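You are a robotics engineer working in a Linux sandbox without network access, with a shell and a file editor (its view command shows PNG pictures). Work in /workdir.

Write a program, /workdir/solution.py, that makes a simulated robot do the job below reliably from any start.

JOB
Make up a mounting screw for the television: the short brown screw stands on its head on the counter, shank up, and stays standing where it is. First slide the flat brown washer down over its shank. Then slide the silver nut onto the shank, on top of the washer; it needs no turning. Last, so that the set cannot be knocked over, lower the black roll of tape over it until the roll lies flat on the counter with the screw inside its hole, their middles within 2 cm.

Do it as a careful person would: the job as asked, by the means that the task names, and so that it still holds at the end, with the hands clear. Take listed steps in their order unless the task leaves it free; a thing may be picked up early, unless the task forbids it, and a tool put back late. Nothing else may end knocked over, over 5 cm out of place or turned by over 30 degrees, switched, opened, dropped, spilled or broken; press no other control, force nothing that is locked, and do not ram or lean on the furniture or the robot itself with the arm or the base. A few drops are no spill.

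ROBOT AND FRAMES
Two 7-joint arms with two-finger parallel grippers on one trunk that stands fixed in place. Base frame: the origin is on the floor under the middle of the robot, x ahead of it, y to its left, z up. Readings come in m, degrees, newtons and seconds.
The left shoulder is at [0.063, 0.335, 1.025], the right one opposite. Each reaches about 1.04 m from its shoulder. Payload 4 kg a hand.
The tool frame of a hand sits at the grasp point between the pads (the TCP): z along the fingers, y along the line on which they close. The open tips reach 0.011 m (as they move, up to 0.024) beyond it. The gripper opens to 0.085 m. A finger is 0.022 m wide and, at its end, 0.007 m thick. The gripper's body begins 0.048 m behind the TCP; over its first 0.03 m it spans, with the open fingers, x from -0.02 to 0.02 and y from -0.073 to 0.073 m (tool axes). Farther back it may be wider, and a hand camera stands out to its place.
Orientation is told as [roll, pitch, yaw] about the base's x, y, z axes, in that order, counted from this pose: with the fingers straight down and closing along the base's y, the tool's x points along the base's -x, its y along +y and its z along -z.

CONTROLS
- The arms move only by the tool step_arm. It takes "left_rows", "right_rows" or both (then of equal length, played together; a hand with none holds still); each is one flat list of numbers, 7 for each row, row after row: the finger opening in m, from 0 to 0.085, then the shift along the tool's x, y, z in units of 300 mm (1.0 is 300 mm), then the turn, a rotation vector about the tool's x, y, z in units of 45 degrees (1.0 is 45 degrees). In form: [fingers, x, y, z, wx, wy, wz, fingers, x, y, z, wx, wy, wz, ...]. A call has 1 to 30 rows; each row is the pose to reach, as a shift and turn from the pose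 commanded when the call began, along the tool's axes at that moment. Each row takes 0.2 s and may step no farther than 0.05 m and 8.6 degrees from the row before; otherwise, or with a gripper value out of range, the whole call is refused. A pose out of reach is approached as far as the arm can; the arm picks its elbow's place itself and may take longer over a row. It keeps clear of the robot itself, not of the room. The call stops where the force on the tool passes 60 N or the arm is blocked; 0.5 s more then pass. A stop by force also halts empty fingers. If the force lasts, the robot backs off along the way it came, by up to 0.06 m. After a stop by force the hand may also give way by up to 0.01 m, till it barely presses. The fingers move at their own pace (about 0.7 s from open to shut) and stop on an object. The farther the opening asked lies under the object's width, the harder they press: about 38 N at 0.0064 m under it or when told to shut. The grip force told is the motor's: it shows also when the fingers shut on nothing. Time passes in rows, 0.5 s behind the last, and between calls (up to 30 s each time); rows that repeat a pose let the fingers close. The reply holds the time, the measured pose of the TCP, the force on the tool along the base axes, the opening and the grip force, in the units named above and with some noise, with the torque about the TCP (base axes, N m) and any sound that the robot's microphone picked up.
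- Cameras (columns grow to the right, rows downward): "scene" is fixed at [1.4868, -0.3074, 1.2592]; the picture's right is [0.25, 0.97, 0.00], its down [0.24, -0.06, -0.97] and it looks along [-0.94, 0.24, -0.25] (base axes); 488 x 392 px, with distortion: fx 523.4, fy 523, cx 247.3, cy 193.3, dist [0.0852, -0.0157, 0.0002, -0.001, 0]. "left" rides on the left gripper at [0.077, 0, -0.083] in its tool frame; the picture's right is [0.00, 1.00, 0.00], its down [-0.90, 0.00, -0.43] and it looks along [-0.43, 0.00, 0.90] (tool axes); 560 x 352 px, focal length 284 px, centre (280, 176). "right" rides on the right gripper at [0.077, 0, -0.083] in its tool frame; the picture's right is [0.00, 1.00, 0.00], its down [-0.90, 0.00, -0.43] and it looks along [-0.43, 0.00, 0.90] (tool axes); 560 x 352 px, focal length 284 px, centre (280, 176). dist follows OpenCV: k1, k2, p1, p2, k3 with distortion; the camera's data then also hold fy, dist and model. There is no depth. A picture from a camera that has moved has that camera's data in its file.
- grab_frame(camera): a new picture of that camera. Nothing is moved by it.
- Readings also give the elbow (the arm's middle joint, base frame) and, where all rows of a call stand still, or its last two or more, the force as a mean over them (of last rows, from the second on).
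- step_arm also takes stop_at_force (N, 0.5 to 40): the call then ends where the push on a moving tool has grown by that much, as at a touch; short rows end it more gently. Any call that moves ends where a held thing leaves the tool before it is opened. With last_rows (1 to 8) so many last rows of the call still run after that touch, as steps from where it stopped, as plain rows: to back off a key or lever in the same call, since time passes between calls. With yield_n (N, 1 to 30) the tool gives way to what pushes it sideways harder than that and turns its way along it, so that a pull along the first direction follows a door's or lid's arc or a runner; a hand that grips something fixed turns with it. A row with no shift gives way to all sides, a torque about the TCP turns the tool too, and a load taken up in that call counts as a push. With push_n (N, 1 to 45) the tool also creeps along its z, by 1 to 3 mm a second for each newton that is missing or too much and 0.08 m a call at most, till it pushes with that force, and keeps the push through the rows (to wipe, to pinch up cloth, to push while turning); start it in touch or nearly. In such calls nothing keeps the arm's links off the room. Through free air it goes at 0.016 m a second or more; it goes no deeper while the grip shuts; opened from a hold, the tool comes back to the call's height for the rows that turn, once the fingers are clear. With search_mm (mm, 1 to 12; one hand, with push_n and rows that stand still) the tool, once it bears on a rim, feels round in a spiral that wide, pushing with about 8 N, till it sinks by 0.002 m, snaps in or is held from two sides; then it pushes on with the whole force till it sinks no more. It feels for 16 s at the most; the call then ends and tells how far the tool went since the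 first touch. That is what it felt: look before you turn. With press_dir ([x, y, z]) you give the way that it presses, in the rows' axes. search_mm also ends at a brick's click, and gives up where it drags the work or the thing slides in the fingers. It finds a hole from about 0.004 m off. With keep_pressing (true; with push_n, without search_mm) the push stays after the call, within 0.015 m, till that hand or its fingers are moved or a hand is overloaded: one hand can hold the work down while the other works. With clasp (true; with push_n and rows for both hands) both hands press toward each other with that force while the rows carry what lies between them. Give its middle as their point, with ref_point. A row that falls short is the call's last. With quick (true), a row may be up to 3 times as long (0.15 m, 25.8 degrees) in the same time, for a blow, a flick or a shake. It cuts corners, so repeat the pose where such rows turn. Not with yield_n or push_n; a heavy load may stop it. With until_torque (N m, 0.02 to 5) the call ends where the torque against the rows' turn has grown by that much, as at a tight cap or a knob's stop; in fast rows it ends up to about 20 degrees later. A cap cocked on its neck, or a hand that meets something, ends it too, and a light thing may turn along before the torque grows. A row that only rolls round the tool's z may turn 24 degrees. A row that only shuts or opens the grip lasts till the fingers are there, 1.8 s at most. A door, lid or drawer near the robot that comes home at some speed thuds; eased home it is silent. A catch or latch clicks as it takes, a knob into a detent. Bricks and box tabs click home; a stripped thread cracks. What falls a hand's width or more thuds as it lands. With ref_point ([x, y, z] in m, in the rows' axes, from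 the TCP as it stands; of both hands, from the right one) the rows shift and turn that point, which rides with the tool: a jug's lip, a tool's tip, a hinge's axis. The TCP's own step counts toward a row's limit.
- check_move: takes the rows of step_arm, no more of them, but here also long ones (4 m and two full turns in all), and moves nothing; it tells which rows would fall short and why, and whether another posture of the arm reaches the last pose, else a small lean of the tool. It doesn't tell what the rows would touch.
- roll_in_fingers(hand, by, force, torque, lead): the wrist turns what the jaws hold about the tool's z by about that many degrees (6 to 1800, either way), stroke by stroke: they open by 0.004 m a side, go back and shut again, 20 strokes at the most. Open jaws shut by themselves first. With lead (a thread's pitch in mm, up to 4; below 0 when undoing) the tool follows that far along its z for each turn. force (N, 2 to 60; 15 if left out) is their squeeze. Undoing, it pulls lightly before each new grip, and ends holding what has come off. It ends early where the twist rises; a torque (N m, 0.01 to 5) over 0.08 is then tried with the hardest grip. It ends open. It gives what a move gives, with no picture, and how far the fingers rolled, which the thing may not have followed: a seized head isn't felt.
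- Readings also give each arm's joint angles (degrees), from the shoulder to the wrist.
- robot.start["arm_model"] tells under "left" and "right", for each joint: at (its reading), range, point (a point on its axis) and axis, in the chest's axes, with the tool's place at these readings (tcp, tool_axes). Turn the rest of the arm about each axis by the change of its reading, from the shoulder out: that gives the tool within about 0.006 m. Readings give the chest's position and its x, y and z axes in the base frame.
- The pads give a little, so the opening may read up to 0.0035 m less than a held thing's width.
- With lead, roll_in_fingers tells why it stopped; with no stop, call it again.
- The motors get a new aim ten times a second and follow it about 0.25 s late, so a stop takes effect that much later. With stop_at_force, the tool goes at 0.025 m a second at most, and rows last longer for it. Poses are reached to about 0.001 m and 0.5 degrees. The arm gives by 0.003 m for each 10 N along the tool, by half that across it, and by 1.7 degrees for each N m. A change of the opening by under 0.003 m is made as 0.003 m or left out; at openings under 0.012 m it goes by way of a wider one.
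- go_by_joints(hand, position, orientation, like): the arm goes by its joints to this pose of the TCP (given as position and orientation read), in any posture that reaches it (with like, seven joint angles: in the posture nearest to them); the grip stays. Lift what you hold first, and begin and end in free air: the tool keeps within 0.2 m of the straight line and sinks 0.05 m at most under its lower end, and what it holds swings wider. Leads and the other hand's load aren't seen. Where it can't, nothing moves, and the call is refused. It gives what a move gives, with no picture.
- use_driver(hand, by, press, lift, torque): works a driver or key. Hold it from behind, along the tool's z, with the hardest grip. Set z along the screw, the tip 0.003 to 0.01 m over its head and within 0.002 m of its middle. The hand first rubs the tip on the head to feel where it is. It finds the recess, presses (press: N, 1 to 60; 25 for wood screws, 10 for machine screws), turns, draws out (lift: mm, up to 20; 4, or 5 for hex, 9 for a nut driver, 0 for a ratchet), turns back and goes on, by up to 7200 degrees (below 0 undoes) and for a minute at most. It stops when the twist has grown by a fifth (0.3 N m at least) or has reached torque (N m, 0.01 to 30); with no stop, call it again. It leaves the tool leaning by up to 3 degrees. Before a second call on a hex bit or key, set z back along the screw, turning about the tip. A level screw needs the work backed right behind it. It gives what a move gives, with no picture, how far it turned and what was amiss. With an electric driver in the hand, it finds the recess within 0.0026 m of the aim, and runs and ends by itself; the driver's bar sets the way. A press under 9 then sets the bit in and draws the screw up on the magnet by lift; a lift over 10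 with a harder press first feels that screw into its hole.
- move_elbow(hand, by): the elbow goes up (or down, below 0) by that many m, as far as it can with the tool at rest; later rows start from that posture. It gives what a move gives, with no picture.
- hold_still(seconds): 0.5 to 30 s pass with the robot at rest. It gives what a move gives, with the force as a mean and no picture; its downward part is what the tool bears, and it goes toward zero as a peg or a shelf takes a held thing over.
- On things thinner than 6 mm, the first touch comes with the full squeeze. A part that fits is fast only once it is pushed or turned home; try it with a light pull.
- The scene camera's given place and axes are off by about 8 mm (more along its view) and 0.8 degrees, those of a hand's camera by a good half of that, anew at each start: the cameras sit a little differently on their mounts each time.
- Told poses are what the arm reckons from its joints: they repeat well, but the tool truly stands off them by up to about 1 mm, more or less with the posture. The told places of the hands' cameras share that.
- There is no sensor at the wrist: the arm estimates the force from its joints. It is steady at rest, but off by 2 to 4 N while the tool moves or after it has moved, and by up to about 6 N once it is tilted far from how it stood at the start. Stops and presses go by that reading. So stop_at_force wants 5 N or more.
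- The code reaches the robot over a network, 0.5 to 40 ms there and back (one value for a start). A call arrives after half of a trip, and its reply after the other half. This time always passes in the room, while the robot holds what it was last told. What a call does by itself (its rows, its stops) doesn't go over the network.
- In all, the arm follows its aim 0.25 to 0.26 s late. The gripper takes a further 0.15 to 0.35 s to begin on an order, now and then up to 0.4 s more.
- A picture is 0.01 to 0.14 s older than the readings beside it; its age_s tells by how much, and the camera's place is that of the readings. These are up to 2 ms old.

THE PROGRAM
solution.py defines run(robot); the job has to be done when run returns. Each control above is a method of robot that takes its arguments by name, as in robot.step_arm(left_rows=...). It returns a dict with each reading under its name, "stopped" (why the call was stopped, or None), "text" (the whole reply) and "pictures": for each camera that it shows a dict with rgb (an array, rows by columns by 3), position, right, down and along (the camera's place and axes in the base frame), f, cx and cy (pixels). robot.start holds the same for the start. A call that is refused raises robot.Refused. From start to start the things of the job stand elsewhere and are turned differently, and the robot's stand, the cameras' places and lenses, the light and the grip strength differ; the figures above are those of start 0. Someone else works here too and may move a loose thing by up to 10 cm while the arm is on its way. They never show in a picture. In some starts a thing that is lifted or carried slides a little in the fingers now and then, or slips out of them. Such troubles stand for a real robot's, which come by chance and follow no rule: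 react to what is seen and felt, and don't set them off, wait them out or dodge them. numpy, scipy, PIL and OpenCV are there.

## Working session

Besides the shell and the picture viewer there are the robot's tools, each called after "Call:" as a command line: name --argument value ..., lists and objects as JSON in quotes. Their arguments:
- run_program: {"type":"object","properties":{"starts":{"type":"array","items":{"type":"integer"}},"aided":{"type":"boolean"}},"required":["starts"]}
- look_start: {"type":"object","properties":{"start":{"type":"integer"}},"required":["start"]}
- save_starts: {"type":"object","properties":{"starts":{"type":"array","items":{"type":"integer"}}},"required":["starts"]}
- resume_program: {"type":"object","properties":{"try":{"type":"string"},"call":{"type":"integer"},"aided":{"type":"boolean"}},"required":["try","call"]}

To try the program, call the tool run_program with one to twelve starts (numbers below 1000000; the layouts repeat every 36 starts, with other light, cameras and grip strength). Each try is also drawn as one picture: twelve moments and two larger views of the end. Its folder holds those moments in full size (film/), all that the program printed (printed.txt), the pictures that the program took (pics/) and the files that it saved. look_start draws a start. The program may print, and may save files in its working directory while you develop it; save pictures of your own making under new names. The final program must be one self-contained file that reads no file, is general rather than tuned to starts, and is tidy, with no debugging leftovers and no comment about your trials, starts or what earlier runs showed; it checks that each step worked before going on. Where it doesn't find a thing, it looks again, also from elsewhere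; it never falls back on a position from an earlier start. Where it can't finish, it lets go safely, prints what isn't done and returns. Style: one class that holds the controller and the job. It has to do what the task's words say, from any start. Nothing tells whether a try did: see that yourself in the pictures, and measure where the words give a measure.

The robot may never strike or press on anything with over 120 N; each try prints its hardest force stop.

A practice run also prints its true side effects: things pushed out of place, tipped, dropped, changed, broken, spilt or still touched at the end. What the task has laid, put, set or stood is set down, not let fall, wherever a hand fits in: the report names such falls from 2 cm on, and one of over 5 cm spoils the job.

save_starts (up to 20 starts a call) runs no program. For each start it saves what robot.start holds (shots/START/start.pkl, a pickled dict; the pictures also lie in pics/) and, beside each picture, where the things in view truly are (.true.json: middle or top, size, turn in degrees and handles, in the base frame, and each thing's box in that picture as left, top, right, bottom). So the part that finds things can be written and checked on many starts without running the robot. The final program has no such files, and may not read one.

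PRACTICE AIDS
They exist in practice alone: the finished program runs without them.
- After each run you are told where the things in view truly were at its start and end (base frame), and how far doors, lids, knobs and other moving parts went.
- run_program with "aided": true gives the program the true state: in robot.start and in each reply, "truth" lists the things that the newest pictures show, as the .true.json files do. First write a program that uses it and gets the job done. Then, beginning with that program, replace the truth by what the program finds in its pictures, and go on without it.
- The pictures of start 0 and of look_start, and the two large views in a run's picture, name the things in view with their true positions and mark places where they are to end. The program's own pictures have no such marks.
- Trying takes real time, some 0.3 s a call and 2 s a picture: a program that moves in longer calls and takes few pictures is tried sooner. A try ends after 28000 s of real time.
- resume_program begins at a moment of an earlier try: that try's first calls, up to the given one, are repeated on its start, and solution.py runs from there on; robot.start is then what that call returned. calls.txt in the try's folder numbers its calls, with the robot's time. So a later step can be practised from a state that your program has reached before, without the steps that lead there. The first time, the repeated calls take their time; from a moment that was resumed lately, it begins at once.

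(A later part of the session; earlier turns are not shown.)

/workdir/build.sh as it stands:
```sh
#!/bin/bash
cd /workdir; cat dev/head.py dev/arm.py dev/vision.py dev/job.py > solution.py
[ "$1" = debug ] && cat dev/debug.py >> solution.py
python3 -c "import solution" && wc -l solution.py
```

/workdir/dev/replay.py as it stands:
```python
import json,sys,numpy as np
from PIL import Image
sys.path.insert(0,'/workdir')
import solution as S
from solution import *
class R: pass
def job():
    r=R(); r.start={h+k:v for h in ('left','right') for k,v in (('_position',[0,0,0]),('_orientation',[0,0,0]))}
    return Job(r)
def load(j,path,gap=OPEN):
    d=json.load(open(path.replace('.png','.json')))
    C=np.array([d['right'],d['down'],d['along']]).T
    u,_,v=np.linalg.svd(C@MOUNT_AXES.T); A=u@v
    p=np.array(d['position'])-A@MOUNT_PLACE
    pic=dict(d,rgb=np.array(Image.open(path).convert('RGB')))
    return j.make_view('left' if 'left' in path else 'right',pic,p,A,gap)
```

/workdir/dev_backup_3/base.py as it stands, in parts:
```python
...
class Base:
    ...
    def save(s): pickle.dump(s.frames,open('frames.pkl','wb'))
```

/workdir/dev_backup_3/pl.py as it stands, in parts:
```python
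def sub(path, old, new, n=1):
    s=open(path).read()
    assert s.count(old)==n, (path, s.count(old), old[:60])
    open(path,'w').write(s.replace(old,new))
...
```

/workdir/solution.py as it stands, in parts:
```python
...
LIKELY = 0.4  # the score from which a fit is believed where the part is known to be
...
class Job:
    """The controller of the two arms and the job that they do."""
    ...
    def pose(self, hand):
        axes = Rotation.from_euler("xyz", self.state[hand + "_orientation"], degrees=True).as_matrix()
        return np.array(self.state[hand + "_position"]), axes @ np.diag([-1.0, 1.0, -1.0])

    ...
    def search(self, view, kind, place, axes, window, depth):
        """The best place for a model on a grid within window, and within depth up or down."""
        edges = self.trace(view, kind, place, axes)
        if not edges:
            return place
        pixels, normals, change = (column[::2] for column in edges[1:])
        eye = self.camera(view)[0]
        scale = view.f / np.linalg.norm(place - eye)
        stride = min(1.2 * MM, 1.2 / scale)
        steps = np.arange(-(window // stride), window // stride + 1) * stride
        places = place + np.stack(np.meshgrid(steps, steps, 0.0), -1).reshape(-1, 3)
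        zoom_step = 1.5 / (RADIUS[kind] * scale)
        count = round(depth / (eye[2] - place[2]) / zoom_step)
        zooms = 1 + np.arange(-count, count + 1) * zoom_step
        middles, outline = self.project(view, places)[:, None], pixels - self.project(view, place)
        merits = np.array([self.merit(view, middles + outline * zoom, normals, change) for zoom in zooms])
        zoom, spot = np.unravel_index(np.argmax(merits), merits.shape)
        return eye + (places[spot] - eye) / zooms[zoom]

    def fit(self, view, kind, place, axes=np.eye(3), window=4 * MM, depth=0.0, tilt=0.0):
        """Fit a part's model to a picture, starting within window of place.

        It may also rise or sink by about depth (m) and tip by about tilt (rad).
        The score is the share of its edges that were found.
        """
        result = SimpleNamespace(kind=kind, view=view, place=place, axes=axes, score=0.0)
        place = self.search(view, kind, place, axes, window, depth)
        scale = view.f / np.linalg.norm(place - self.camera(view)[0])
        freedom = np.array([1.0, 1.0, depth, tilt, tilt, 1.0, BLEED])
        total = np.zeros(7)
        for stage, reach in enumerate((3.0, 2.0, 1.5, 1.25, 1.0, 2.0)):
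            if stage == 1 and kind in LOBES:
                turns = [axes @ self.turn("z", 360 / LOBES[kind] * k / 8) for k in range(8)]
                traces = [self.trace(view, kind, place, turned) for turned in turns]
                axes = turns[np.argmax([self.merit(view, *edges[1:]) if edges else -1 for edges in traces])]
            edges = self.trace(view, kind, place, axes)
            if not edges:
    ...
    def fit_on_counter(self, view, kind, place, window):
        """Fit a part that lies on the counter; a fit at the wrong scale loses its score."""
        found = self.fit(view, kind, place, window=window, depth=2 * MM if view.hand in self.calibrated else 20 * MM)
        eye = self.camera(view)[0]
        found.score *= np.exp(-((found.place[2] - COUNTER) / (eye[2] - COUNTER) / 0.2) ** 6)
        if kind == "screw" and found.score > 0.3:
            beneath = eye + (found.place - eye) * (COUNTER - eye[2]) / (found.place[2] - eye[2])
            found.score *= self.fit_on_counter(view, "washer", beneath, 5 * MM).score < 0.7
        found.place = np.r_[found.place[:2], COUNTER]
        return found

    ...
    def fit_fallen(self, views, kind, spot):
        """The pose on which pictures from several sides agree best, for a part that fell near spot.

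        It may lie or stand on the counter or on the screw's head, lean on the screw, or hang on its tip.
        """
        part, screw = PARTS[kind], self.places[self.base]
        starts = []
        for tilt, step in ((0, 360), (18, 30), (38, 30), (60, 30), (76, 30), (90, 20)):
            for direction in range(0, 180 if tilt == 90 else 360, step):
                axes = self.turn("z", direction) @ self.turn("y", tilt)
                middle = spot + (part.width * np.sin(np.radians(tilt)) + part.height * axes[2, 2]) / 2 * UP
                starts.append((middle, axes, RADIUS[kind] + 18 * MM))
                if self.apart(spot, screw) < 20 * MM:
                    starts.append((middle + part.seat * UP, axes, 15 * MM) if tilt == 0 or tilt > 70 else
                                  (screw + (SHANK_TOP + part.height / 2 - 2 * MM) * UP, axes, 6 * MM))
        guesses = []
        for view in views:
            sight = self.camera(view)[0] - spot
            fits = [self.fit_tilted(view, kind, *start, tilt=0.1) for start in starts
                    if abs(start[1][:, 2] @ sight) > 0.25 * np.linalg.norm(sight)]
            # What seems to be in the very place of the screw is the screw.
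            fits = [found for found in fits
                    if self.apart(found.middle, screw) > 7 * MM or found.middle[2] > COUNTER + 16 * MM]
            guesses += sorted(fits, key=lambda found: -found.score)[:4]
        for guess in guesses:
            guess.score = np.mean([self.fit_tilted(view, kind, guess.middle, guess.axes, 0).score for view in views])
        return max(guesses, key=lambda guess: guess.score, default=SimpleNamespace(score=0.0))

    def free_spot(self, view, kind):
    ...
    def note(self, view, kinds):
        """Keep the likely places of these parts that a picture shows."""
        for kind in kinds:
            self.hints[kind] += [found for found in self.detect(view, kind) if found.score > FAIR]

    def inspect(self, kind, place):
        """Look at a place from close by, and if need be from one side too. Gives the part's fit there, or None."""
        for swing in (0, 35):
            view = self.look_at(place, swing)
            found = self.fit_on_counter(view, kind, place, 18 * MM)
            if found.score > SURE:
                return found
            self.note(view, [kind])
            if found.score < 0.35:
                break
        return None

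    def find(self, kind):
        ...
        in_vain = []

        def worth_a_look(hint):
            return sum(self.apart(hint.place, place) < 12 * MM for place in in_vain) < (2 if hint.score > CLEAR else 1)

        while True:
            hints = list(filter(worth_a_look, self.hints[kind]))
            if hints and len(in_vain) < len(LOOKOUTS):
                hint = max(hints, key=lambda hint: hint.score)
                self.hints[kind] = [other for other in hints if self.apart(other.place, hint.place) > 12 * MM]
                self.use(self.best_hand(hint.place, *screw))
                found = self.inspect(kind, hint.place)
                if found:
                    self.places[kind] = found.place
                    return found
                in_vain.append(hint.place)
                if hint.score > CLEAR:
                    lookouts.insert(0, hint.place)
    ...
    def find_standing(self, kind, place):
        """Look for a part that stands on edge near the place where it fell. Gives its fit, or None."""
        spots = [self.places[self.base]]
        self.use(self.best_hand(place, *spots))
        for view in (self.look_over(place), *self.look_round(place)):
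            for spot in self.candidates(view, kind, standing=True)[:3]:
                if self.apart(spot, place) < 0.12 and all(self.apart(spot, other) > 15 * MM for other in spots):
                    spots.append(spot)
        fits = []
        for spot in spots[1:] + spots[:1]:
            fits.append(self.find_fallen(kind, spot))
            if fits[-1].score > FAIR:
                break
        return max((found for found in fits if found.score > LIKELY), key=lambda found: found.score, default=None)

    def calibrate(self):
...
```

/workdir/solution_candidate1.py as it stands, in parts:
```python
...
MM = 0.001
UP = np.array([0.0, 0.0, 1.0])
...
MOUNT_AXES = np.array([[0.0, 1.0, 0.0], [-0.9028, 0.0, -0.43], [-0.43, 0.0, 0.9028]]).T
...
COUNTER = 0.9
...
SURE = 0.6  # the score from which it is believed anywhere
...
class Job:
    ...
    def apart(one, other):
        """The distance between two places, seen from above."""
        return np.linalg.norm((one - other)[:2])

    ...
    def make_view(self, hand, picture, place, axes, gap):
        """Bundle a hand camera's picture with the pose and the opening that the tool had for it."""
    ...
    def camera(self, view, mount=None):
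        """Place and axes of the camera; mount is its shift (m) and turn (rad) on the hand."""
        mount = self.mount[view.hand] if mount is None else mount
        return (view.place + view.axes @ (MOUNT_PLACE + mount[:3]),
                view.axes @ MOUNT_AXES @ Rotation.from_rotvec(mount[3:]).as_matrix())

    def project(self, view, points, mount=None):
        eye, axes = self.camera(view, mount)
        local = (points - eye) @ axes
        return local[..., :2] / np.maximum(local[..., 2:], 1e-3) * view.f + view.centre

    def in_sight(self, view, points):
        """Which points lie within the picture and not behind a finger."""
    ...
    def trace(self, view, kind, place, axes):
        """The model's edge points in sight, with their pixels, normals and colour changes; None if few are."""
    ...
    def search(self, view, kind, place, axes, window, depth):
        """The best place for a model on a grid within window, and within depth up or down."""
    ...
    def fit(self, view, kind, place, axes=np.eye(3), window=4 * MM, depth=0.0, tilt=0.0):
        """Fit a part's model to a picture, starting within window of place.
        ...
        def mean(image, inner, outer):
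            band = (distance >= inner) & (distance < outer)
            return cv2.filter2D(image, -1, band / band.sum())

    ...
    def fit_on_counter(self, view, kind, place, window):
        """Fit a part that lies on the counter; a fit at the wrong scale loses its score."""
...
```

```bash
cd /workdir && cat dev/base.py | head -40; cat dev/t_detect.py | head -60; ls runs/*/frames.pkl | wc -l; grep -h "mount" runs/0[3-4]*/log.txt | head -5; nproc
```

```text
import numpy as np, cv2, pickle, time
from scipy.spatial.transform import Rotation as Rot
R0=np.diag([-1.,1,-1])
def ori2R(o): return Rot.from_euler('xyz',o,degrees=True).as_matrix()@R0
def R2ori(R): return Rot.from_matrix(R@R0.T).as_euler('xyz',degrees=True)
def pose_R(head,tilt=0):
    # head: azimuth from TCP to the camera; tilt: fingers swing towards that azimuth
    return Rot.from_euler('z',head,degrees=True).as_matrix()@Rot.from_euler('y',-tilt,degrees=True).as_matrix()@np.diag([1.,-1,-1])
SH={'left':np.array([.063,.335]),'right':np.array([.063,-.335])}
class Base:
    def __init__(s,robot):
        s.r=robot; s.last=dict(robot.start); s.grip={'left':.085,'right':.085}; s.frames=[]; s.truth={}
        s.up(robot.start)
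    def up(s,o):
        s.last.update(o)
        for t in o.get('truth',[]) or []: s.truth[t['name']]=t
        return o
    def p(s,h): return np.array(s.last[h+'_position'])
    def R(s,h): return ori2R(s.last[h+'_orientation'])
    def move(s,h,p=None,R=None,g=None,step=.04,ang=8,**kw):
        p0,Ra=s.p(h),s.R(h)
        p=p0 if p is None else np.array(p,float); R=Ra if R is None else R
        if g is not None: s.grip[h]=g
        d=Ra.T@(p-p0); w=Rot.from_matrix(Ra.T@R).as_rotvec(degrees=True)
        n=int(max(1,np.ceil(np.linalg.norm(d)/step),np.ceil(np.linalg.norm(w)/ang)))
        n=min(n,30)
        rows=[]
        for i in range(1,n+1): rows+= [s.grip[h],*(d*i/n/.3),*(w*i/n/45)]
        o=s.up(s.r.step_arm(**{h+'_rows':[float(x) for x in rows]},**kw))
        print('move',h,p.round(4),'->',o[h+'_position'],o[h+'_orientation'],'F',o[h+'_wrist_force'],'w',o[h+'_width'],o[h+'_grasp_force'],'j',o[h+'_joint angles'],o['stopped'],list(o['pictures']),o['t'])
        return o
    def snap(s,h,tag=''):
        o=s.up(s.r.grab_frame(camera=h))
        pic=dict(o['pictures'][h]); pic['tag']=tag; pic['hand']=h
        if h!='scene':
            pic['p']=s.p(h); pic['R']=s.R(h); pic['width']=s.last[h+'_width']
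        pic['truth']=dict(s.truth)
        s.frames.append(pic); return pic
    def save(s): pickle.dump(s.frames,open('frames.pkl','wb'))
exec(open('/workdir/dev/vlib.py').read())
import glob
v=V(); st={k:[] for k in NAMES}; t0=time.time()
for d in sorted(glob.glob('shots/*'),key=lambda p:int(p.split('/')[1])):
    s=pickle.load(open(d+'/start.pkl','rb'))
    for h in ('left','right'):
        th={t['name']:t for t in json.load(open(f'{d}/pics/000_{h}.true.json'))['things']}
        view=v.make_view(h,s['pictures'][h],np.array(s[h+'_position']),ori2R(s[h+'_orientation']))
        for k,n in NAMES.items():
            c=np.array(th[n]['centre']); u,w=v.project(view,c)
            vis=15<u<545 and 15<w<335 and not (w>215 and abs(u-280)>(85 if k!='tape' else 75))
            fits=v.detect(view,k)
            good=[f.score for f in fits if np.linalg.norm(f.place[:2]-c[:2])<.012]
            bad=[(round(f.score,2),f.place[:2].round(2).tolist()) for f in fits if np.linalg.norm(f.place[:2]-c[:2])>=.012]
            st[k].append((vis,max(good,default=0),max(bad,default=(0,0)),d,h))
print(time.time()-t0)
for k,r in st.items():
    print(k,'true',np.sort([x[1] for x in r if x[0]])); print('  false',sorted([x[2] for x in r],key=lambda x:-x[0])[:8])
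    print('  low',[(x[3],x[4],round(x[1],2)) for x in r if x[0] and x[1]<.6])
184
  55.6    mount [-2.19 -0.9   3.47] [-0.16  0.5   0.08] [438.97  56.   900.  ]
 155.4    mount [-2.22 -1.   -6.94] [-0.15  0.23 -0.25] [439.22  56.16 900.  ]
  61.9    mount [  3.97   0.7  -10.67] [0.22 0.32 0.28] [414.79 -45.21 900.  ]
 158.8    mount [-3.31  3.4   1.09] [0.   0.06 0.45] [415.35 -45.56 900.  ]
  61.0    mount [ 0.18 -2.41 -8.54] [ 0.32 -0.07 -0.08] [421.09 176.04 900.  ]
2
```

```bash
cd /workdir && cat > dev/t_veto.py <<'E'
import sys,glob,pickle,re; sys.path.insert(0,'/workdir/dev')
from replay import *
np.set_printoptions(suppress=True,precision=2,linewidth=200)
j=job(); out=[]; seen=set(); mounts=[]
for d in sorted(glob.glob('/workdir/runs/*/frames.pkl'))[::-1]:
    s=d.split('_start')[-1].split('/')[0]
    try: F=pickle.load(open(d,'rb'))
    except Exception: continue
    if not F or 'mount' not in F[0] or s in seen: continue
    M={}
    for f in F:
        if np.any(f['mount']): M[f['hand']]=f['mount']
    if not M: continue
    seen.add(s); mounts+=[MOUNT_AXES.T@m[:3]*1000 for m in M.values()]
    n=0
    for f in F:
        if f['held'] or 'pick' in f['tag']: break
        if not ('inspect' in f['tag'] or 'look_over' in f['tag']) or f['hand'] not in M: continue
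        T={t['name'].split()[-1]:np.array(t['centre']) for t in f['truth']}
        out.append((s,f,M[f['hand']],T))
pickle.dump(out,open('/tmp/veto.pkl','wb'))
m=np.array(mounts); print(len(seen),len(out),m.mean(0),m.std(0),m.min(0),m.max(0)); print(np.sort(m[:,2]))
E
python3 dev/t_veto.py
```

```text
Traceback (most recent call last):
  File "/workdir/dev/t_veto.py", line 19, in <module>
    T={t['name'].split()[-1]:np.array(t['centre']) for t in f['truth']}
                                      ~^^^^^^^^^^
KeyError: 'centre'
```

```bash
cd /workdir && sed -i "s/for t in f\['truth'\]}/for t in f['truth'] if 'centre' in t}/" dev/t_veto.py && python3 dev/t_veto.py
```

```text
82 289 [ 0.26 -0.17 -0.89] [2.54 2.67 5.4 ] [ -5.94  -8.05 -11.99] [ 7.86  6.32 19.71]
[-11.99 -11.61 -11.33 -11.13 -11.04 -10.74 -10.22 -10.15 -10.03  -9.17  -9.04  -8.77  -8.7   -8.22  -8.11  -7.93  -7.79  -7.55  -7.35  -7.08  -6.9   -6.8   -6.67  -6.57  -6.27  -6.2   -6.07  -6.04
  -5.68  -5.65  -5.53  -5.46  -5.31  -5.27  -5.09  -4.82  -4.7   -4.54  -3.88  -3.83  -3.58  -3.5   -3.44  -3.32  -3.3   -3.2   -3.16  -3.08  -2.87  -2.47  -2.4   -2.37  -2.16  -2.07  -2.03  -1.85
  -1.72  -1.64  -1.62  -1.31  -1.17  -1.17  -1.16  -1.12  -0.8   -0.73  -0.69  -0.67  -0.61  -0.58  -0.55  -0.12   0.09   0.35   0.38   0.51   0.62   0.67   0.72   0.8    1.06   1.17   1.27   1.33
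   1.38   1.41   1.68   1.78   1.83   1.87   1.89   2.01   2.12   2.14   2.17   2.18   2.32   2.37   2.41   2.46   2.54   2.64   2.69   2.78   3.13   3.25   3.55   3.64   3.73   3.91   3.96   4.05
   4.07   4.12   4.3    4.41   4.54   4.54   5.17   5.18   5.29   5.34   5.41   5.47   5.52   5.64   5.93   6.21   6.75   7.03   7.58   7.62   7.82   9.18  10.26  19.71]
```

```bash
cd /workdir && cat > dev/t_veto2.py <<'E'
import sys,pickle; sys.path.insert(0,'/workdir/dev')
from replay import *
np.set_printoptions(suppress=True,precision=2,linewidth=200)
j=job(); D=pickle.load(open('/tmp/veto.pkl','rb'))
print([(s,f['hand']) for s,f,M,T in D if (MOUNT_AXES.T@M[:3])[2]>.015])
rows=[]; rng=np.random.default_rng(0)
def raw(view,kind,place,window):
    found=j.fit(view,kind,place,window=window,depth=20*MM); eye=j.camera(view)[0]
    found.score*=np.exp(-((found.place[2]-COUNTER)/(eye[2]-COUNTER)/0.2)**6); return found
for s,f,M,T in D[::2]:
    v=j.make_view(f['hand'],f,f['p'],f['R'],f['width'])
    for name in ('screw','washer'):
        if name not in T: continue
        c=np.r_[T[name][:2],COUNTER]
        j.mount[f['hand']]=M
        if not j.in_sight(v,c+np.array([[.015,0,0],[-.015,0,0],[0,.015,0],[0,-.015,0],[0,0,.02]])).all(): continue
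        for off in (-20,-14,-7,0,7,14,20):
            j.mount[f['hand']]=M.copy(); j.mount[f['hand']][:3]-=MOUNT_AXES[:,2]*off*MM
            eye=j.camera(v)[0]; p=c+MOUNT_AXES[:,2]@v.axes.T*(-off*MM)+3*MM*UP; p=eye+(p-eye)*(COUNTER+.003-eye[2])/(p[2]-eye[2]); p[2]=COUNTER
            a=raw(v,'screw',p,5*MM)
            b=raw(v,'washer',eye+(a.place-eye)*(COUNTER-eye[2])/(a.place[2]-eye[2]),5*MM)
            rows.append((s,name,'inspect' in f['tag'] and eye[2]<1.1,off,a.score,b.score,(a.place[2]-COUNTER)*1e3,(b.place[2]-COUNTER)*1e3))
pickle.dump(rows,open('/tmp/veto_rows.pkl','wb'))
for close in (True,False):
  for name in ('screw','washer'):
    for off in (-20,-14,-7,0,7,14,20):
        r=np.array([x[4:] for x in rows if x[1]==name and x[2]==close and x[3]==off])
        print('close' if close else 'far',name,off,len(r),'screw',np.percentile(r[:,0],[0,5,50,95,100]),'washer',np.percentile(r[:,1],[0,5,50,95,100]),'diff',np.percentile(r[:,0]-r[:,1],[0,5,50,95,100]))
E
time python3 dev/t_veto2.py
```

```text
[]
close screw -20 55 screw [0.26 0.64 0.82 0.9  0.91] washer [0.   0.   0.04 0.34 0.42] diff [0.07 0.45 0.72 0.88 0.89]
close screw -14 55 screw [0.26 0.38 0.98 0.99 0.99] washer [0.   0.   0.23 0.44 0.75] diff [0.02 0.15 0.7  0.99 0.99]
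close screw -7 55 screw [0.55 0.85 1.   1.   1.  ] washer [0.   0.   0.15 0.43 0.76] diff [-0.21  0.56  0.84  1.    1.  ]
close screw 0 55 screw [0.59 0.6  1.   1.   1.  ] washer [0.02 0.04 0.12 0.49 0.76] diff [-0.09  0.46  0.84  0.96  0.98]
close screw 7 55 screw [0.67 0.85 1.   1.   1.  ] washer [0.3  0.33 0.51 0.65 0.74] diff [-0.08  0.29  0.47  0.62  0.68]
close screw 14 55 screw [0.58 0.61 1.   1.   1.  ] washer [0.17 0.58 0.72 0.78 0.8 ] diff [-0.08  0.02  0.25  0.33  0.49]
close screw 20 55 screw [0.5  0.83 0.97 0.99 0.99] washer [0.52 0.61 0.77 0.82 0.83] diff [-0.1   0.12  0.19  0.26  0.37]
close washer -20 85 screw [0.77 0.91 1.   1.   1.  ] washer [0.35 0.71 0.83 0.91 0.93] diff [-0.04  0.08  0.15  0.29  0.52]
close washer -14 85 screw [0.77 0.9  0.99 1.   1.  ] washer [0.75 0.9  0.96 0.99 0.99] diff [-0.15 -0.02  0.02  0.07  0.12]
close washer -7 85 screw [0.55 0.84 0.91 0.94 0.96] washer [0.76 0.92 0.98 1.   1.  ] diff [-0.21 -0.13 -0.07 -0.02  0.04]
close washer 0 85 screw [0.46 0.59 0.67 0.75 0.79] washer [0.76 0.92 0.98 1.   1.  ] diff [-0.54 -0.38 -0.3  -0.2  -0.09]
close washer 7 85 screw [0.26 0.31 0.54 0.69 0.75] washer [0.74 0.92 0.98 1.   1.  ] diff [-0.7  -0.65 -0.43 -0.28 -0.08]
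close washer 14 85 screw [0.05 0.42 0.55 0.74 0.84] washer [0.7  0.92 0.98 1.   1.  ] diff [-0.83 -0.57 -0.42 -0.22 -0.08]
close washer 20 85 screw [0.33 0.4  0.51 0.7  0.85] washer [0.6  0.9  0.96 0.98 0.99] diff [-0.6  -0.55 -0.44 -0.26 -0.1 ]
far screw -20 13 screw [0.   0.39 0.81 0.98 1.  ] washer [0.   0.19 0.38 0.81 0.84] diff [-0.4  -0.21  0.32  0.76  0.97]
far screw -14 13 screw [0.45 0.49 0.74 0.99 1.  ] washer [0.   0.15 0.42 0.79 0.85] diff [-0.11 -0.07  0.28  0.8   0.99]
far screw -7 13 screw [0.53 0.55 0.66 0.99 1.  ] washer [0.   0.01 0.39 0.79 0.85] diff [-0.32 -0.24  0.25  0.98  0.99]
far screw 0 13 screw [0.35 0.49 0.72 0.99 1.  ] washer [0.02 0.06 0.41 0.78 0.85] diff [-0.39 -0.28  0.35  0.86  0.9 ]
far screw 7 13 screw [0.52 0.54 0.64 0.99 1.  ] washer [0.08 0.19 0.4  0.71 0.85] diff [-0.2  -0.07  0.36  0.65  0.67]
far screw 14 13 screw [0.49 0.52 0.84 0.98 1.  ] washer [0.29 0.29 0.54 0.78 0.85] diff [-0.2  -0.2   0.32  0.61  0.63]
far screw 20 13 screw [0.42 0.44 0.78 0.99 1.  ] washer [0.38 0.42 0.59 0.79 0.84] diff [-0.2  -0.2   0.23  0.49  0.61]
far washer -20 14 screw [0.31 0.39 0.84 0.97 0.98] washer [0.21 0.29 0.82 0.98 0.98] diff [-0.07 -0.06  0.02  0.31  0.32]
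far washer -14 14 screw [0.28 0.3  0.78 0.93 0.93] washer [0.15 0.26 0.8  0.99 1.  ] diff [-0.14 -0.12 -0.04  0.32  0.34]
far washer -7 14 screw [0.17 0.31 0.68 0.83 0.83] washer [0.19 0.26 0.8  0.99 1.  ] diff [-0.32 -0.3  -0.17  0.25  0.25]
far washer 0 14 screw [0.3  0.33 0.64 0.75 0.75] washer [0.26 0.31 0.8  0.99 1.  ] diff [-0.45 -0.41 -0.19  0.16  0.2 ]
far washer 7 14 screw [0.28 0.38 0.57 0.7  0.7 ] washer [0.25 0.3  0.73 0.99 1.  ] diff [-0.57 -0.54 -0.09  0.14  0.18]
far washer 14 14 screw [0.22 0.32 0.55 0.71 0.78] washer [0.29 0.3  0.8  0.99 1.  ] diff [-0.78 -0.62 -0.2   0.18  0.22]
far washer 20 14 screw [0.31 0.36 0.47 0.69 0.78] washer [0.22 0.29 0.79 0.99 1.  ] diff [-0.58 -0.57 -0.2   0.19  0.24]
real	0m25.894s
user	0m25.903s
sys	0m0.156s
```

```bash
cd /workdir && python3 - <<'E'
import pickle,numpy as np
rows=pickle.load(open('/tmp/veto_rows.pkl','rb'))
print('low screws'); 
for x in rows:
    if x[1]=='screw' and x[2] and x[3]==0 and x[4]<.95: print(x[0],np.round(x[4:],2))
print('low washers')
for x in rows:
    if x[1]=='washer' and x[2] and x[3]==0 and x[5]<.92: print(x[0],np.round(x[4:],2))
for name,rule in (('old',lambda a,b:b<.7),('new',lambda a,b:b<max(.7,a-.1)),('new2',lambda a,b:b<max(.7,a-.13))):
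  for close in (True,False):
    for k in ('screw','washer'):
        print(name,'close' if close else 'far',k,[round(float(np.mean([(x[4]>(.6 if close else .5)) and rule(x[4],x[5]) for x in rows if x[1]==k and x[2]==close and x[3]==o])),2) for o in (-20,-14,-7,0,7,14,20)])
E
```

```text
low screws
191 [  0.69   0.08 -10.97 -32.43]
153 [0.67 0.76 7.81 7.04]
139 [  0.88   0.25   0.1  -28.81]
128 [  0.9    0.13  -0.07 -31.8 ]
120 [  0.9    0.1    0.43 -31.86]
118 [  0.6    0.12 -11.52 -32.76]
115 [  0.59   0.06 -10.37 -34.43]
8 [  0.82   0.04  -2.43 -35.02]
100 [ 5.900e-01  2.000e-02 -1.318e+01 -3.615e+01]
10 [  0.61   0.12 -10.82 -30.97]
111 [  0.86   0.04  -8.21 -34.06]
3 [  0.89   0.16   0.65 -32.27]
11 [  0.94   0.04  -2.82 -32.83]
low washers
153 [0.67 0.76 7.81 7.04]
161 [ 0.69  0.88 23.38 -0.52]
166 [ 0.64  0.91 26.36  0.1 ]
112 [ 0.71  0.92 23.47 -1.26]
111 [ 0.67  0.92 23.44 -1.76]
old close screw [0.98, 0.87, 0.98, 0.93, 0.98, 0.35, 0.16]
old close washer [0.05, 0.0, 0.0, 0.0, 0.0, 0.01, 0.0]
old far screw [0.69, 0.77, 0.85, 0.85, 0.92, 0.77, 0.46]
old far washer [0.21, 0.29, 0.29, 0.29, 0.43, 0.21, 0.07]
new close screw [0.98, 0.87, 0.98, 0.93, 0.98, 0.98, 0.96]
new close washer [0.86, 0.02, 0.0, 0.0, 0.0, 0.01, 0.0]
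new far screw [0.69, 0.77, 0.85, 0.85, 0.92, 0.77, 0.62]
new far washer [0.21, 0.29, 0.29, 0.29, 0.43, 0.21, 0.07]
new2 close screw [0.98, 0.87, 0.98, 0.93, 0.98, 0.96, 0.95]
new2 close washer [0.67, 0.0, 0.0, 0.0, 0.0, 0.01, 0.0]
new2 far screw [0.69, 0.77, 0.85, 0.85, 0.92, 0.77, 0.62]
new2 far washer [0.21, 0.29, 0.29, 0.29, 0.43, 0.21, 0.07]
```

```bash
cd /workdir && cat > dev/t_veto3.py <<'E'
import sys,pickle; sys.path.insert(0,'/workdir/dev')
from replay import *
import cv2
np.set_printoptions(suppress=True,precision=2,linewidth=200)
j=job(); D=pickle.load(open('/tmp/veto.pkl','rb'))
tiles=[]
for s,f,M,T in D[::2]:
    if s not in ('118','115','100','10','191','111') or 'screw' not in T or 'inspect' not in f['tag']: continue
    v=j.make_view(f['hand'],f,f['p'],f['R'],f['width']); c=np.r_[T['screw'][:2],COUNTER]; j.mount[f['hand']]=M
    if not j.in_sight(v,c+np.array([[.015,0,0],[-.015,0,0],[0,.015,0],[0,-.015,0],[0,0,.02]])).all(): continue
    a=j.fit(v,'screw',c,window=5*MM,depth=20*MM); b=j.fit(v,'screw',c,window=5*MM,depth=2*MM)
    print(s,f['tag'],a.score,(a.place-c)*1e3,b.score,(b.place-c)*1e3,j.project(v,c), (j.search(v,'screw',c,np.eye(3),5*MM,20*MM)-c)*1e3)
    u=j.project(v,c+.008*UP).astype(int); Z=6
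    im=cv2.resize(np.pad(f['rgb'],((40,40),(40,40),(0,0)))[u[1]:u[1]+80,u[0]:u[0]+80],None,fx=Z,fy=Z,interpolation=cv2.INTER_CUBIC)
    for g,col in ((a,(255,0,0)),(b,(0,255,0))):
        e=j.trace(v,'screw',g.place,g.axes)
        for p in e[1]: cv2.circle(im,tuple(((p-u+40+.5)*Z).astype(int)),1,col,-1)
    cv2.putText(im,s,(5,20),0,.7,(255,0,0),2); tiles.append(im)
tiles+= [tiles[0]*0]*(-len(tiles)%3)
Image.fromarray(np.vstack([np.hstack(tiles[i:i+3]) for i in range(0,len(tiles),3)])).save('/tmp/v3.png')
E
python3 dev/t_veto3.py
```

```text
191 find/inspect 0.6962025316455697 [ -5.45  -2.64 -10.97] 0.8481012658227848 [-0.31 -0.3  -0.66] [268.33 198.56] [ -6.21  -3.29 -12.88]
118 find/inspect 1.0 [ 0.09  0.71 -1.44] 1.0 [ 0.35  0.61 -0.97] [293.26 196.13] [0.73 0.73 0.  ]
118 locate/inspect 0.6 [ -6.91  -3.83 -11.52] 0.896551724137931 [ 0.56  0.15 -0.37] [423.26 193.44] [ -9.93  -5.9  -15.8 ]
115 find/inspect 0.5949367088607594 [ -4.37  -2.49 -10.37] 0.8481012658227848 [-0.68 -0.28 -0.9 ] [273.1  184.04] [ -5.98  -2.89 -13.5 ]
100 find/inspect 0.5949367088607594 [ -4.63  -1.84 -13.18] 0.8860759493670886 [ 0.07 -0.1  -1.45] [272.71 181.11] [ -4.54  -1.87 -13.3 ]
10 find/inspect 1.0 [-0.57  0.05 -1.71] 1.0 [-0.29 -0.07 -1.21] [282.36 203.43] [0. 0. 0.]
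10 locate/inspect 0.6091954022988506 [ -7.48  -4.39 -10.82] 0.8594126978342396 [-0.3  -0.6  -0.79] [430.15 201.46] [-10.43  -6.51 -14.37]
111 find/inspect 0.8607594936708861 [-4.95 -1.38 -8.21] 0.7974683544303798 [-1.08 -0.47 -1.06] [272.46 204.5 ] [ -7.64  -3.02 -13.44]
```

View /tmp/v3.png

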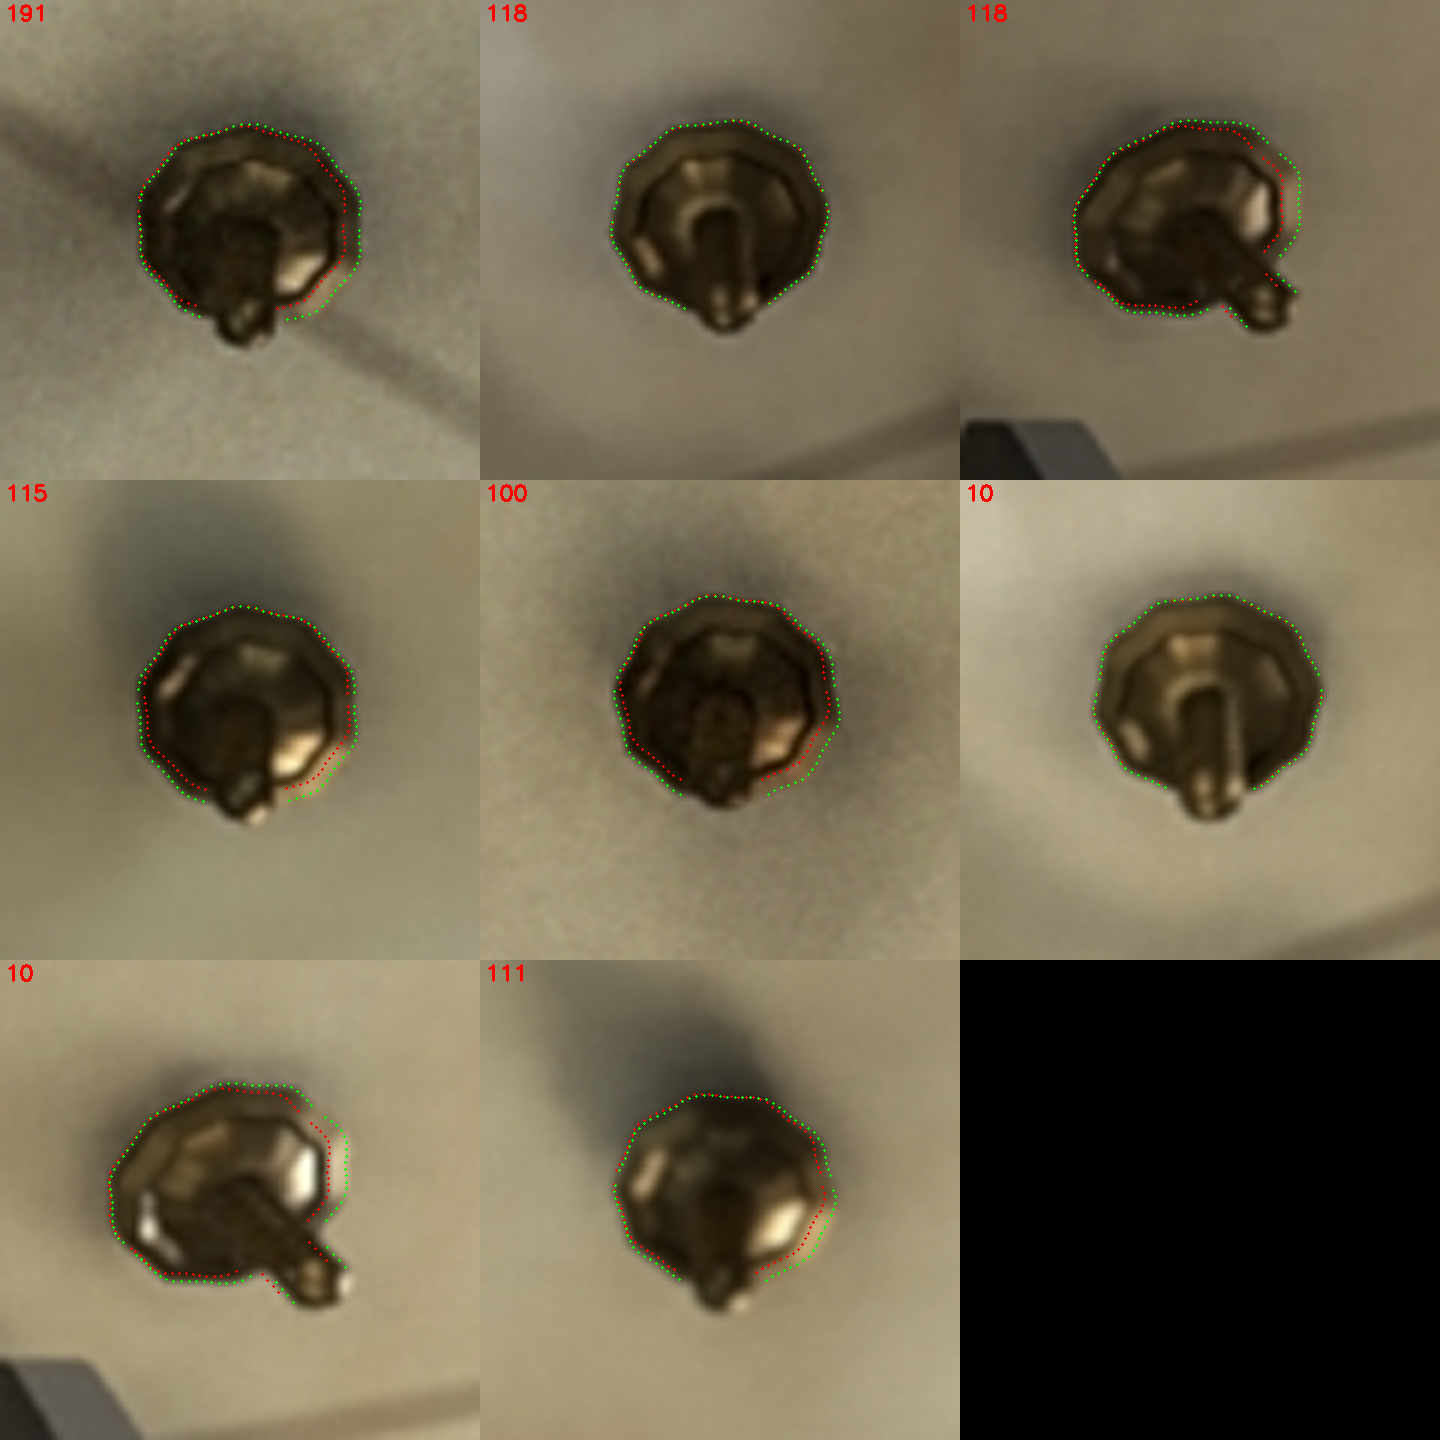

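```bash
cd /workdir && cp solution.py solution_candidate2.py && cp -r dev dev_backup_4 && cat dev/pl.py && cat > /tmp/p13.py <<'E'
exec(open('/workdir/dev/pl.py').read())
sub(V,'''        """The best place for a model on a grid within window, and within depth up or down."""
        edges = self.trace(view, kind, place, axes)
        if not edges:
            return place
''','''        """A model's best place on a grid within window, for each of some heights within depth; the best first."""
        edges = self.trace(view, kind, place, axes)
        if not edges:
            return [place]
''')
sub(V,'''        zoom, spot = np.unravel_index(np.argmax(merits), merits.shape)
        return eye + (places[spot] - eye) / zooms[zoom]
''','''        return (eye + (places[merits.argmax(1)] - eye) / zooms[:, None])[np.argsort(-merits.max(1))]
''')
sub(V,'''        """
        result = SimpleNamespace(kind=kind, view=view, place=place, axes=axes, score=0.0)
        place = self.search(view, kind, place, axes, window, depth)
''','''        """
        starts = self.search(view, kind, place, axes, window, depth)
        return self.best(self.refine(view, kind, start, axes, depth, tilt) for start in starts)

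    @staticmethod
    def best(fits):
        return max(fits, key=lambda found: found.score, default=SimpleNamespace(score=0.0))

    def refine(self, view, kind, place, axes, depth, tilt):
        """Draw a model's edges onto those of the picture that lie near them."""
        result = SimpleNamespace(kind=kind, view=view, place=place, axes=axes, score=0.0)
''')
sub(V,'''        if kind == "screw" and found.score > 0.3:
''','''        if kind == "screw" and found.score > 0.3:  # the washer has the outline of the screw's head, only larger
''')
sub(V,'''5 * MM).score < 0.7
''','''5 * MM).score < max(0.7, found.score - 0.12)
''')
sub(V,'''        return max(guesses, key=lambda guess: guess.score, default=SimpleNamespace(score=0.0))
''','''        return self.best(guesses)
''')
sub(J,'''                hint = max(hints, key=lambda hint: hint.score)
''','''                hint = self.best(hints)
''')
sub(J,'''        return max((found for found in fits if found.score > LIKELY), key=lambda found: found.score, default=None)
''','''        found = self.best(fits)
        return found if found.score > LIKELY else None
''')
E
python3 /tmp/p13.py && ./build.sh && awk 'length>120' solution.py; time python3 dev/t_veto2.py
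```

```text
def sub(path, old, new, n=1):
    s=open(path).read()
    assert s.count(old)==n, (path, s.count(old), old[:60])
    open(path,'w').write(s.replace(old,new))
def between(path, a, b, new):
    s=open(path).read()
    assert s.count(a)==1 and s.count(b)==1, (path,a,b,s.count(a),s.count(b))
    i,j=s.index(a),s.index(b)
    open(path,'w').write(s[:i]+new+s[j:])
H,A,V,J='dev/head.py','dev/arm.py','dev/vision.py','dev/job.py'
951 solution.py
[]
close screw -20 55 screw [0.26 0.64 0.82 0.9  0.91] washer [0.   0.   0.24 0.48 0.74] diff [0.07 0.25 0.6  0.88 0.89]
close screw -14 55 screw [0.66 0.81 0.98 0.99 0.99] washer [0.   0.   0.27 0.53 0.75] diff [0.05 0.39 0.69 0.99 0.99]
close screw -7 55 screw [0.55 0.85 1.   1.   1.  ] washer [0.   0.   0.17 0.45 0.76] diff [-0.21  0.45  0.77  1.    1.  ]
close screw 0 55 screw [0.67 0.85 1.   1.   1.  ] washer [0.02 0.03 0.12 0.5  0.76] diff [-0.09  0.49  0.84  0.96  0.98]
close screw 7 55 screw [0.67 0.85 1.   1.   1.  ] washer [0.3  0.34 0.52 0.65 0.76] diff [-0.1   0.29  0.46  0.62  0.68]
close screw 14 55 screw [0.61 0.84 1.   1.   1.  ] washer [0.56 0.61 0.73 0.79 0.81] diff [-0.1   0.15  0.24  0.31  0.32]
close screw 20 55 screw [0.5  0.83 0.97 0.99 0.99] washer [0.59 0.65 0.77 0.82 0.84] diff [-0.09  0.1   0.18  0.23  0.26]
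close washer -20 85 screw [0.77 0.91 1.   1.   1.  ] washer [0.64 0.72 0.83 0.91 0.93] diff [-0.04  0.08  0.15  0.28  0.36]
close washer -14 85 screw [0.77 0.9  0.99 1.   1.  ] washer [0.75 0.91 0.97 0.99 0.99] diff [-0.15 -0.02  0.02  0.07  0.11]
close washer -7 85 screw [0.55 0.84 0.91 0.94 0.96] washer [0.76 0.92 0.98 1.   1.  ] diff [-0.21 -0.14 -0.07 -0.02  0.03]
close washer 0 85 screw [0.59 0.62 0.68 0.75 0.79] washer [0.76 0.92 0.98 1.   1.  ] diff [-0.41 -0.37 -0.3  -0.2  -0.09]
close washer 7 85 screw [0.18 0.3  0.56 0.76 0.85] washer [0.76 0.93 0.99 1.   1.  ] diff [-0.82 -0.69 -0.41 -0.22 -0.1 ]
close washer 14 85 screw [0.05 0.49 0.66 0.8  0.85] washer [0.71 0.92 0.98 1.   1.  ] diff [-0.84 -0.5  -0.31 -0.15 -0.1 ]
close washer 20 85 screw [0.39 0.46 0.59 0.79 0.85] washer [0.59 0.9  0.96 0.98 0.99] diff [-0.58 -0.5  -0.35 -0.15 -0.09]
far screw -20 13 screw [0.65 0.68 0.85 0.99 1.  ] washer [0.   0.21 0.41 0.82 0.85] diff [-0.04 -0.03  0.47  0.75  0.97]
far screw -14 13 screw [0.68 0.68 0.83 0.99 1.  ] washer [0.   0.19 0.42 0.82 0.85] diff [-0.11 -0.07  0.48  0.76  0.99]
far screw -7 13 screw [0.53 0.55 0.84 0.99 1.  ] washer [0.   0.01 0.39 0.83 0.85] diff [-0.32 -0.24  0.48  0.98  0.99]
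far screw 0 13 screw [0.35 0.52 0.84 0.99 1.  ] washer [0.08 0.09 0.41 0.83 0.85] diff [-0.39 -0.28  0.46  0.86  0.9 ]
far screw 7 13 screw [0.52 0.56 0.84 0.99 1.  ] washer [0.1  0.2  0.48 0.82 0.85] diff [-0.23 -0.22  0.5   0.7   0.74]
far screw 14 13 screw [0.49 0.52 0.84 0.98 1.  ] washer [0.29 0.29 0.59 0.82 0.85] diff [-0.21 -0.21  0.32  0.61  0.63]
far screw 20 13 screw [0.42 0.44 0.78 0.99 1.  ] washer [0.38 0.42 0.66 0.81 0.84] diff [-0.28 -0.23  0.06  0.49  0.61]
far washer -20 14 screw [0.4  0.42 0.85 0.97 0.98] washer [0.33 0.38 0.82 0.98 0.98] diff [-0.05 -0.05  0.    0.09  0.11]
far washer -14 14 screw [0.28 0.3  0.78 0.93 0.93] washer [0.29 0.31 0.83 0.99 1.  ] diff [-0.14 -0.12 -0.05  0.23  0.24]
far washer -7 14 screw [0.35 0.37 0.68 0.83 0.83] washer [0.29 0.31 0.83 0.99 1.  ] diff [-0.32 -0.3  -0.17  0.1   0.13]
far washer 0 14 screw [0.3  0.33 0.64 0.75 0.75] washer [0.35 0.38 0.83 0.99 1.  ] diff [-0.45 -0.41 -0.19  0.08  0.1 ]
far washer 7 14 screw [0.28 0.38 0.58 0.7  0.7 ] washer [0.25 0.3  0.82 0.99 1.  ] diff [-0.57 -0.54 -0.22  0.08  0.18]
far washer 14 14 screw [0.22 0.32 0.55 0.71 0.78] washer [0.29 0.3  0.82 0.99 1.  ] diff [-0.78 -0.62 -0.21  0.11  0.16]
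far washer 20 14 screw [0.31 0.36 0.47 0.69 0.78] washer [0.27 0.31 0.82 0.99 1.  ] diff [-0.58 -0.57 -0.24  0.08  0.16]
real	1m24.223s
user	1m24.207s
sys	0m0.176s
```

```bash
cd /workdir && cat > dev/t_uncal.py <<'E'
import sys,glob,pickle; sys.path.insert(0,'/workdir/dev')
from replay import *
np.set_printoptions(suppress=True,precision=2,linewidth=200)
j=job(); seen=set(); rng=np.random.default_rng(1); res={}
for d in sorted(glob.glob('/workdir/runs/*/frames.pkl'))[::-1]:
    s=d.split('_start')[-1].split('/')[0]
    if s in seen: continue
    try: F=pickle.load(open(d,'rb'))
    except Exception: continue
    if not F or 'mount' not in F[0] or F[0]['t']>60 or np.any(F[0]['mount']): continue
    M={f['hand']:f['mount'] for f in F if np.any(f['mount'])}
    if not M: continue
    seen.add(s); done=set()
    for f in F:
        if 'inspect' not in f['tag'] or f['hand'] not in M: continue
        T={t['name'].split()[-1]:t for t in f['truth'] if 'centre' in t}
        foot=f['p']+f['R'][:,2]*(COUNTER-f['p'][2])/f['R'][2,2]
        for k in ('screw','washer','nut','tape'):
            if k in done or k not in T or j.apart(np.array(T[k]['centre']),foot)>.02 or T[k]['centre'][2]>{'screw':1,'washer':.903,'nut':.906,'tape':.911}[k]: continue
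            if k=='screw' and 'washer' in done: continue
            done.add(k); c=np.r_[T[k]['centre'][:2],COUNTER]
            v=j.make_view(f['hand'],f,f['p'],f['R'],f['width'])
            for off in (-18,-10,0,10,18):
                j.mount[f['hand']]=M[f['hand']].copy(); j.mount[f['hand']][:3]-=MOUNT_AXES@np.r_[rng.normal(0,3,2),off]*MM
                g=j.fit_on_counter(v,k,foot,18*MM)
                res.setdefault((k,off),[]).append((s,g.score,j.apart(g.place,c)*1e3))
for (k,off),r in sorted(res.items()):
    a=np.array([x[1:] for x in r]); print(k,off,len(r),'score',np.percentile(a[:,0],[0,5,50]),'err',np.percentile(a[:,1],[50,100]),[(x[0],round(float(x[1]),2)) for x in r if x[1]<=SURE])
E
time python3 dev/t_uncal.py
```

```text
nut -18 75 score [0.12 0.5  0.81] err [ 7.24 18.06] [('199', 0.57), ('195', 0.53), ('127', 0.55), ('118', 0.55), ('116', 0.12), ('34', 0.6), ('27', 0.4), ('100', 0.43), ('106', 0.42), ('104', 0.56)]
nut -10 75 score [0.65 0.75 0.85] err [ 5.23 13.59] []
nut 0 75 score [0.24 0.76 0.84] err [ 3.88 13.44] [('126', 0.24)]
nut 10 75 score [0.2  0.76 0.83] err [ 4.95 12.75] [('110', 0.2)]
nut 18 75 score [0.35 0.74 0.82] err [ 8.17 15.84] [('145', 0.35)]
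screw -18 79 score [0.48 0.67 0.9 ] err [ 8.74 14.85] [('113', 0.48)]
screw -10 79 score [0.8  0.82 1.  ] err [ 5.63 14.37] []
screw 0 79 score [0.8  0.82 1.  ] err [2.93 7.74] []
screw 10 79 score [0.8  0.82 1.  ] err [ 5.11 12.09] []
screw 18 79 score [0.   0.81 0.99] err [ 8.39 14.92] [('8', 0.0)]
tape -18 72 score [0.73 0.83 0.92] err [ 5.96 12.02] []
tape -10 72 score [0.88 0.93 0.98] err [4.43 9.03] []
tape 0 72 score [0.88 0.93 0.99] err [3.69 9.56] []
tape 10 72 score [0.88 0.93 0.98] err [ 4.68 11.15] []
tape 18 72 score [0.87 0.92 0.97] err [ 5.33 13.82] []
washer -18 82 score [0.61 0.77 0.91] err [ 8.62 13.82] []
washer -10 82 score [0.9  0.93 0.98] err [ 5.84 11.03] []
washer 0 82 score [0.92 0.93 0.98] err [2.79 9.56] []
washer 10 82 score [0.91 0.93 0.98] err [ 4.65 10.1 ] []
washer 18 82 score [0.21 0.91 0.97] err [ 8.18 15.01] [('121', 0.21)]
real	2m59.546s
user	3m4.830s
sys	0m5.091s
```

```bash
cd /workdir && cat > dev/t_hints.py <<'E'
import sys,glob,pickle,json,time,importlib.util,numpy as np
def mod(p):
    sp=importlib.util.spec_from_file_location('m',p); m=importlib.util.module_from_spec(sp); sp.loader.exec_module(m); return m
NAMES={'screw':'tube screw','washer':'tube washer','nut':'nut','tape':'insulating tape'}
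for p in ('solution_candidate2.py','solution.py'):
    m=mod(p); st={k:[] for k in NAMES}; t0=time.time(); n=0
    for d in sorted(glob.glob('shots/*'),key=lambda p:int(p.split('/')[1]))[:40]:
        class R: start=pickle.load(open(d+'/start.pkl','rb'))
        j=m.Job(R); th={}
        for h in ('left','right','scene'):
            th.update({t['name']:t for t in json.load(open(f'{d}/pics/000_{h}.true.json'))['things']})
        for h in ('left','right'):
            j.note(j.make_view(h,R.start['pictures'][h],*j.pose(h),.085),list(NAMES))
        n+=1
        for k,nm in NAMES.items():
            c=np.array(th[nm]['centre']); hs=sorted(j.hints[k],key=lambda f:-f.score)
            ok=[j.apart(f.place,c)<.025 for f in hs]
            st[k].append((any(ok),bool(ok and ok[0]),len(ok)-sum(ok),max([f.score for f,o in zip(hs,ok) if not o],default=0)))
    print(p,(time.time()-t0)/n)
    for k,r in st.items():
        r=np.array(r,float); print('  ',k,'hinted',r[:,0].mean().round(2),'first',r[:,1].mean().round(2),'false/start',r[:,2].mean().round(2),'max false',r[:,3].max().round(2))
E
python3 dev/t_hints.py
```

```text
solution_candidate2.py 1.7815262940194871
   screw hinted 0.97 first 0.97 false/start 0.67 max false 0.78
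   washer hinted 0.83 first 0.83 false/start 0.42 max false 0.63
   nut hinted 0.92 first 0.92 false/start 0.22 max false 0.92
   tape hinted 0.53 first 0.53 false/start 0.0 max false 0.0
solution.py 2.01976117822859
   screw hinted 0.97 first 0.97 false/start 0.67 max false 0.78
   washer hinted 0.83 first 0.83 false/start 0.42 max false 0.63
   nut hinted 0.92 first 0.92 false/start 0.22 max false 0.92
   tape hinted 0.53 first 0.53 false/start 0.0 max false 0.0
```

```bash
cd /workdir && cat > /tmp/p14.py <<'E'
exec(open('/workdir/dev/pl.py').read())
sub(J,'''and if need be from one side too. Gives the part's fit there, or None."""
        for swing in (0, 35):
''','''and if need be from its sides too. Gives the part's fit there, or None."""
        for swing in (0, 35, -35):
''')
E
python3 /tmp/p14.py && ./build.sh debug && awk 'length>120' solution.py | head -3
```

```text
1021 solution.py
        r=getattr(robot,name)(**k); moves.append((name,k,{a:b for a,b in r.items() if a not in ('pictures','truth')},'/'.join(ctx),j.hand)); return r
            views.append(dict(r['pictures'][camera],p=p,R=A,hand=camera,width=j.state[camera+'_width'],truth=r.get('truth',[]),tag='/'.join(ctx),mount=j.mount[camera].copy(),held=j.held and dict(vars(j.held)),t=j.state['t']))
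            T={t['name'].split()[-1]:(t['centre'],t.get('tilt')) for t in r.get('truth',[]) if t['name'].split()[-1] in RADIUS}
```

Call:
run_program --starts '[1012]' --aided true

```text
start 1012: the program ran to its end; ended at 276 s after 201 calls; force stops 0; side effects: none; picture: runs/044_start1012/film.png
truly, at the start (base frame, m): tube washer middle [0.433, -0.05, 0.901], turned -10.0 degrees; tube screw middle [0.439, 0.056, 0.911], turned -90.0 degrees; nut middle [0.521, 0.092, 0.904], turned -73.0 degrees; insulating tape middle [0.723, -0.358, 0.909], turned 116.0 degrees; counter front strip top [0.51, 0.025, 0.9], turned -90.0 degrees; enamel mug middle [0.47, -0.605, 0.94], turned -180.0 degrees; water bottle middle [0.59, -0.605, 1.006], turned -90.0 degrees
truly, at the end (base frame, m): tube washer middle [0.44, 0.055, 0.908], turned 13.0 degrees; tube screw middle [0.44, 0.055, 0.911], turned -89.0 degrees; nut middle [0.44, 0.055, 0.913], turned -96.0 degrees; insulating tape middle [0.439, 0.055, 0.909], turned 159.0 degrees; counter front strip top [0.51, 0.025, 0.9], turned -90.0 degrees
washer: it slipped out of the fingers
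Done: washer and nut are on the screw, and the tape lies round it.
```

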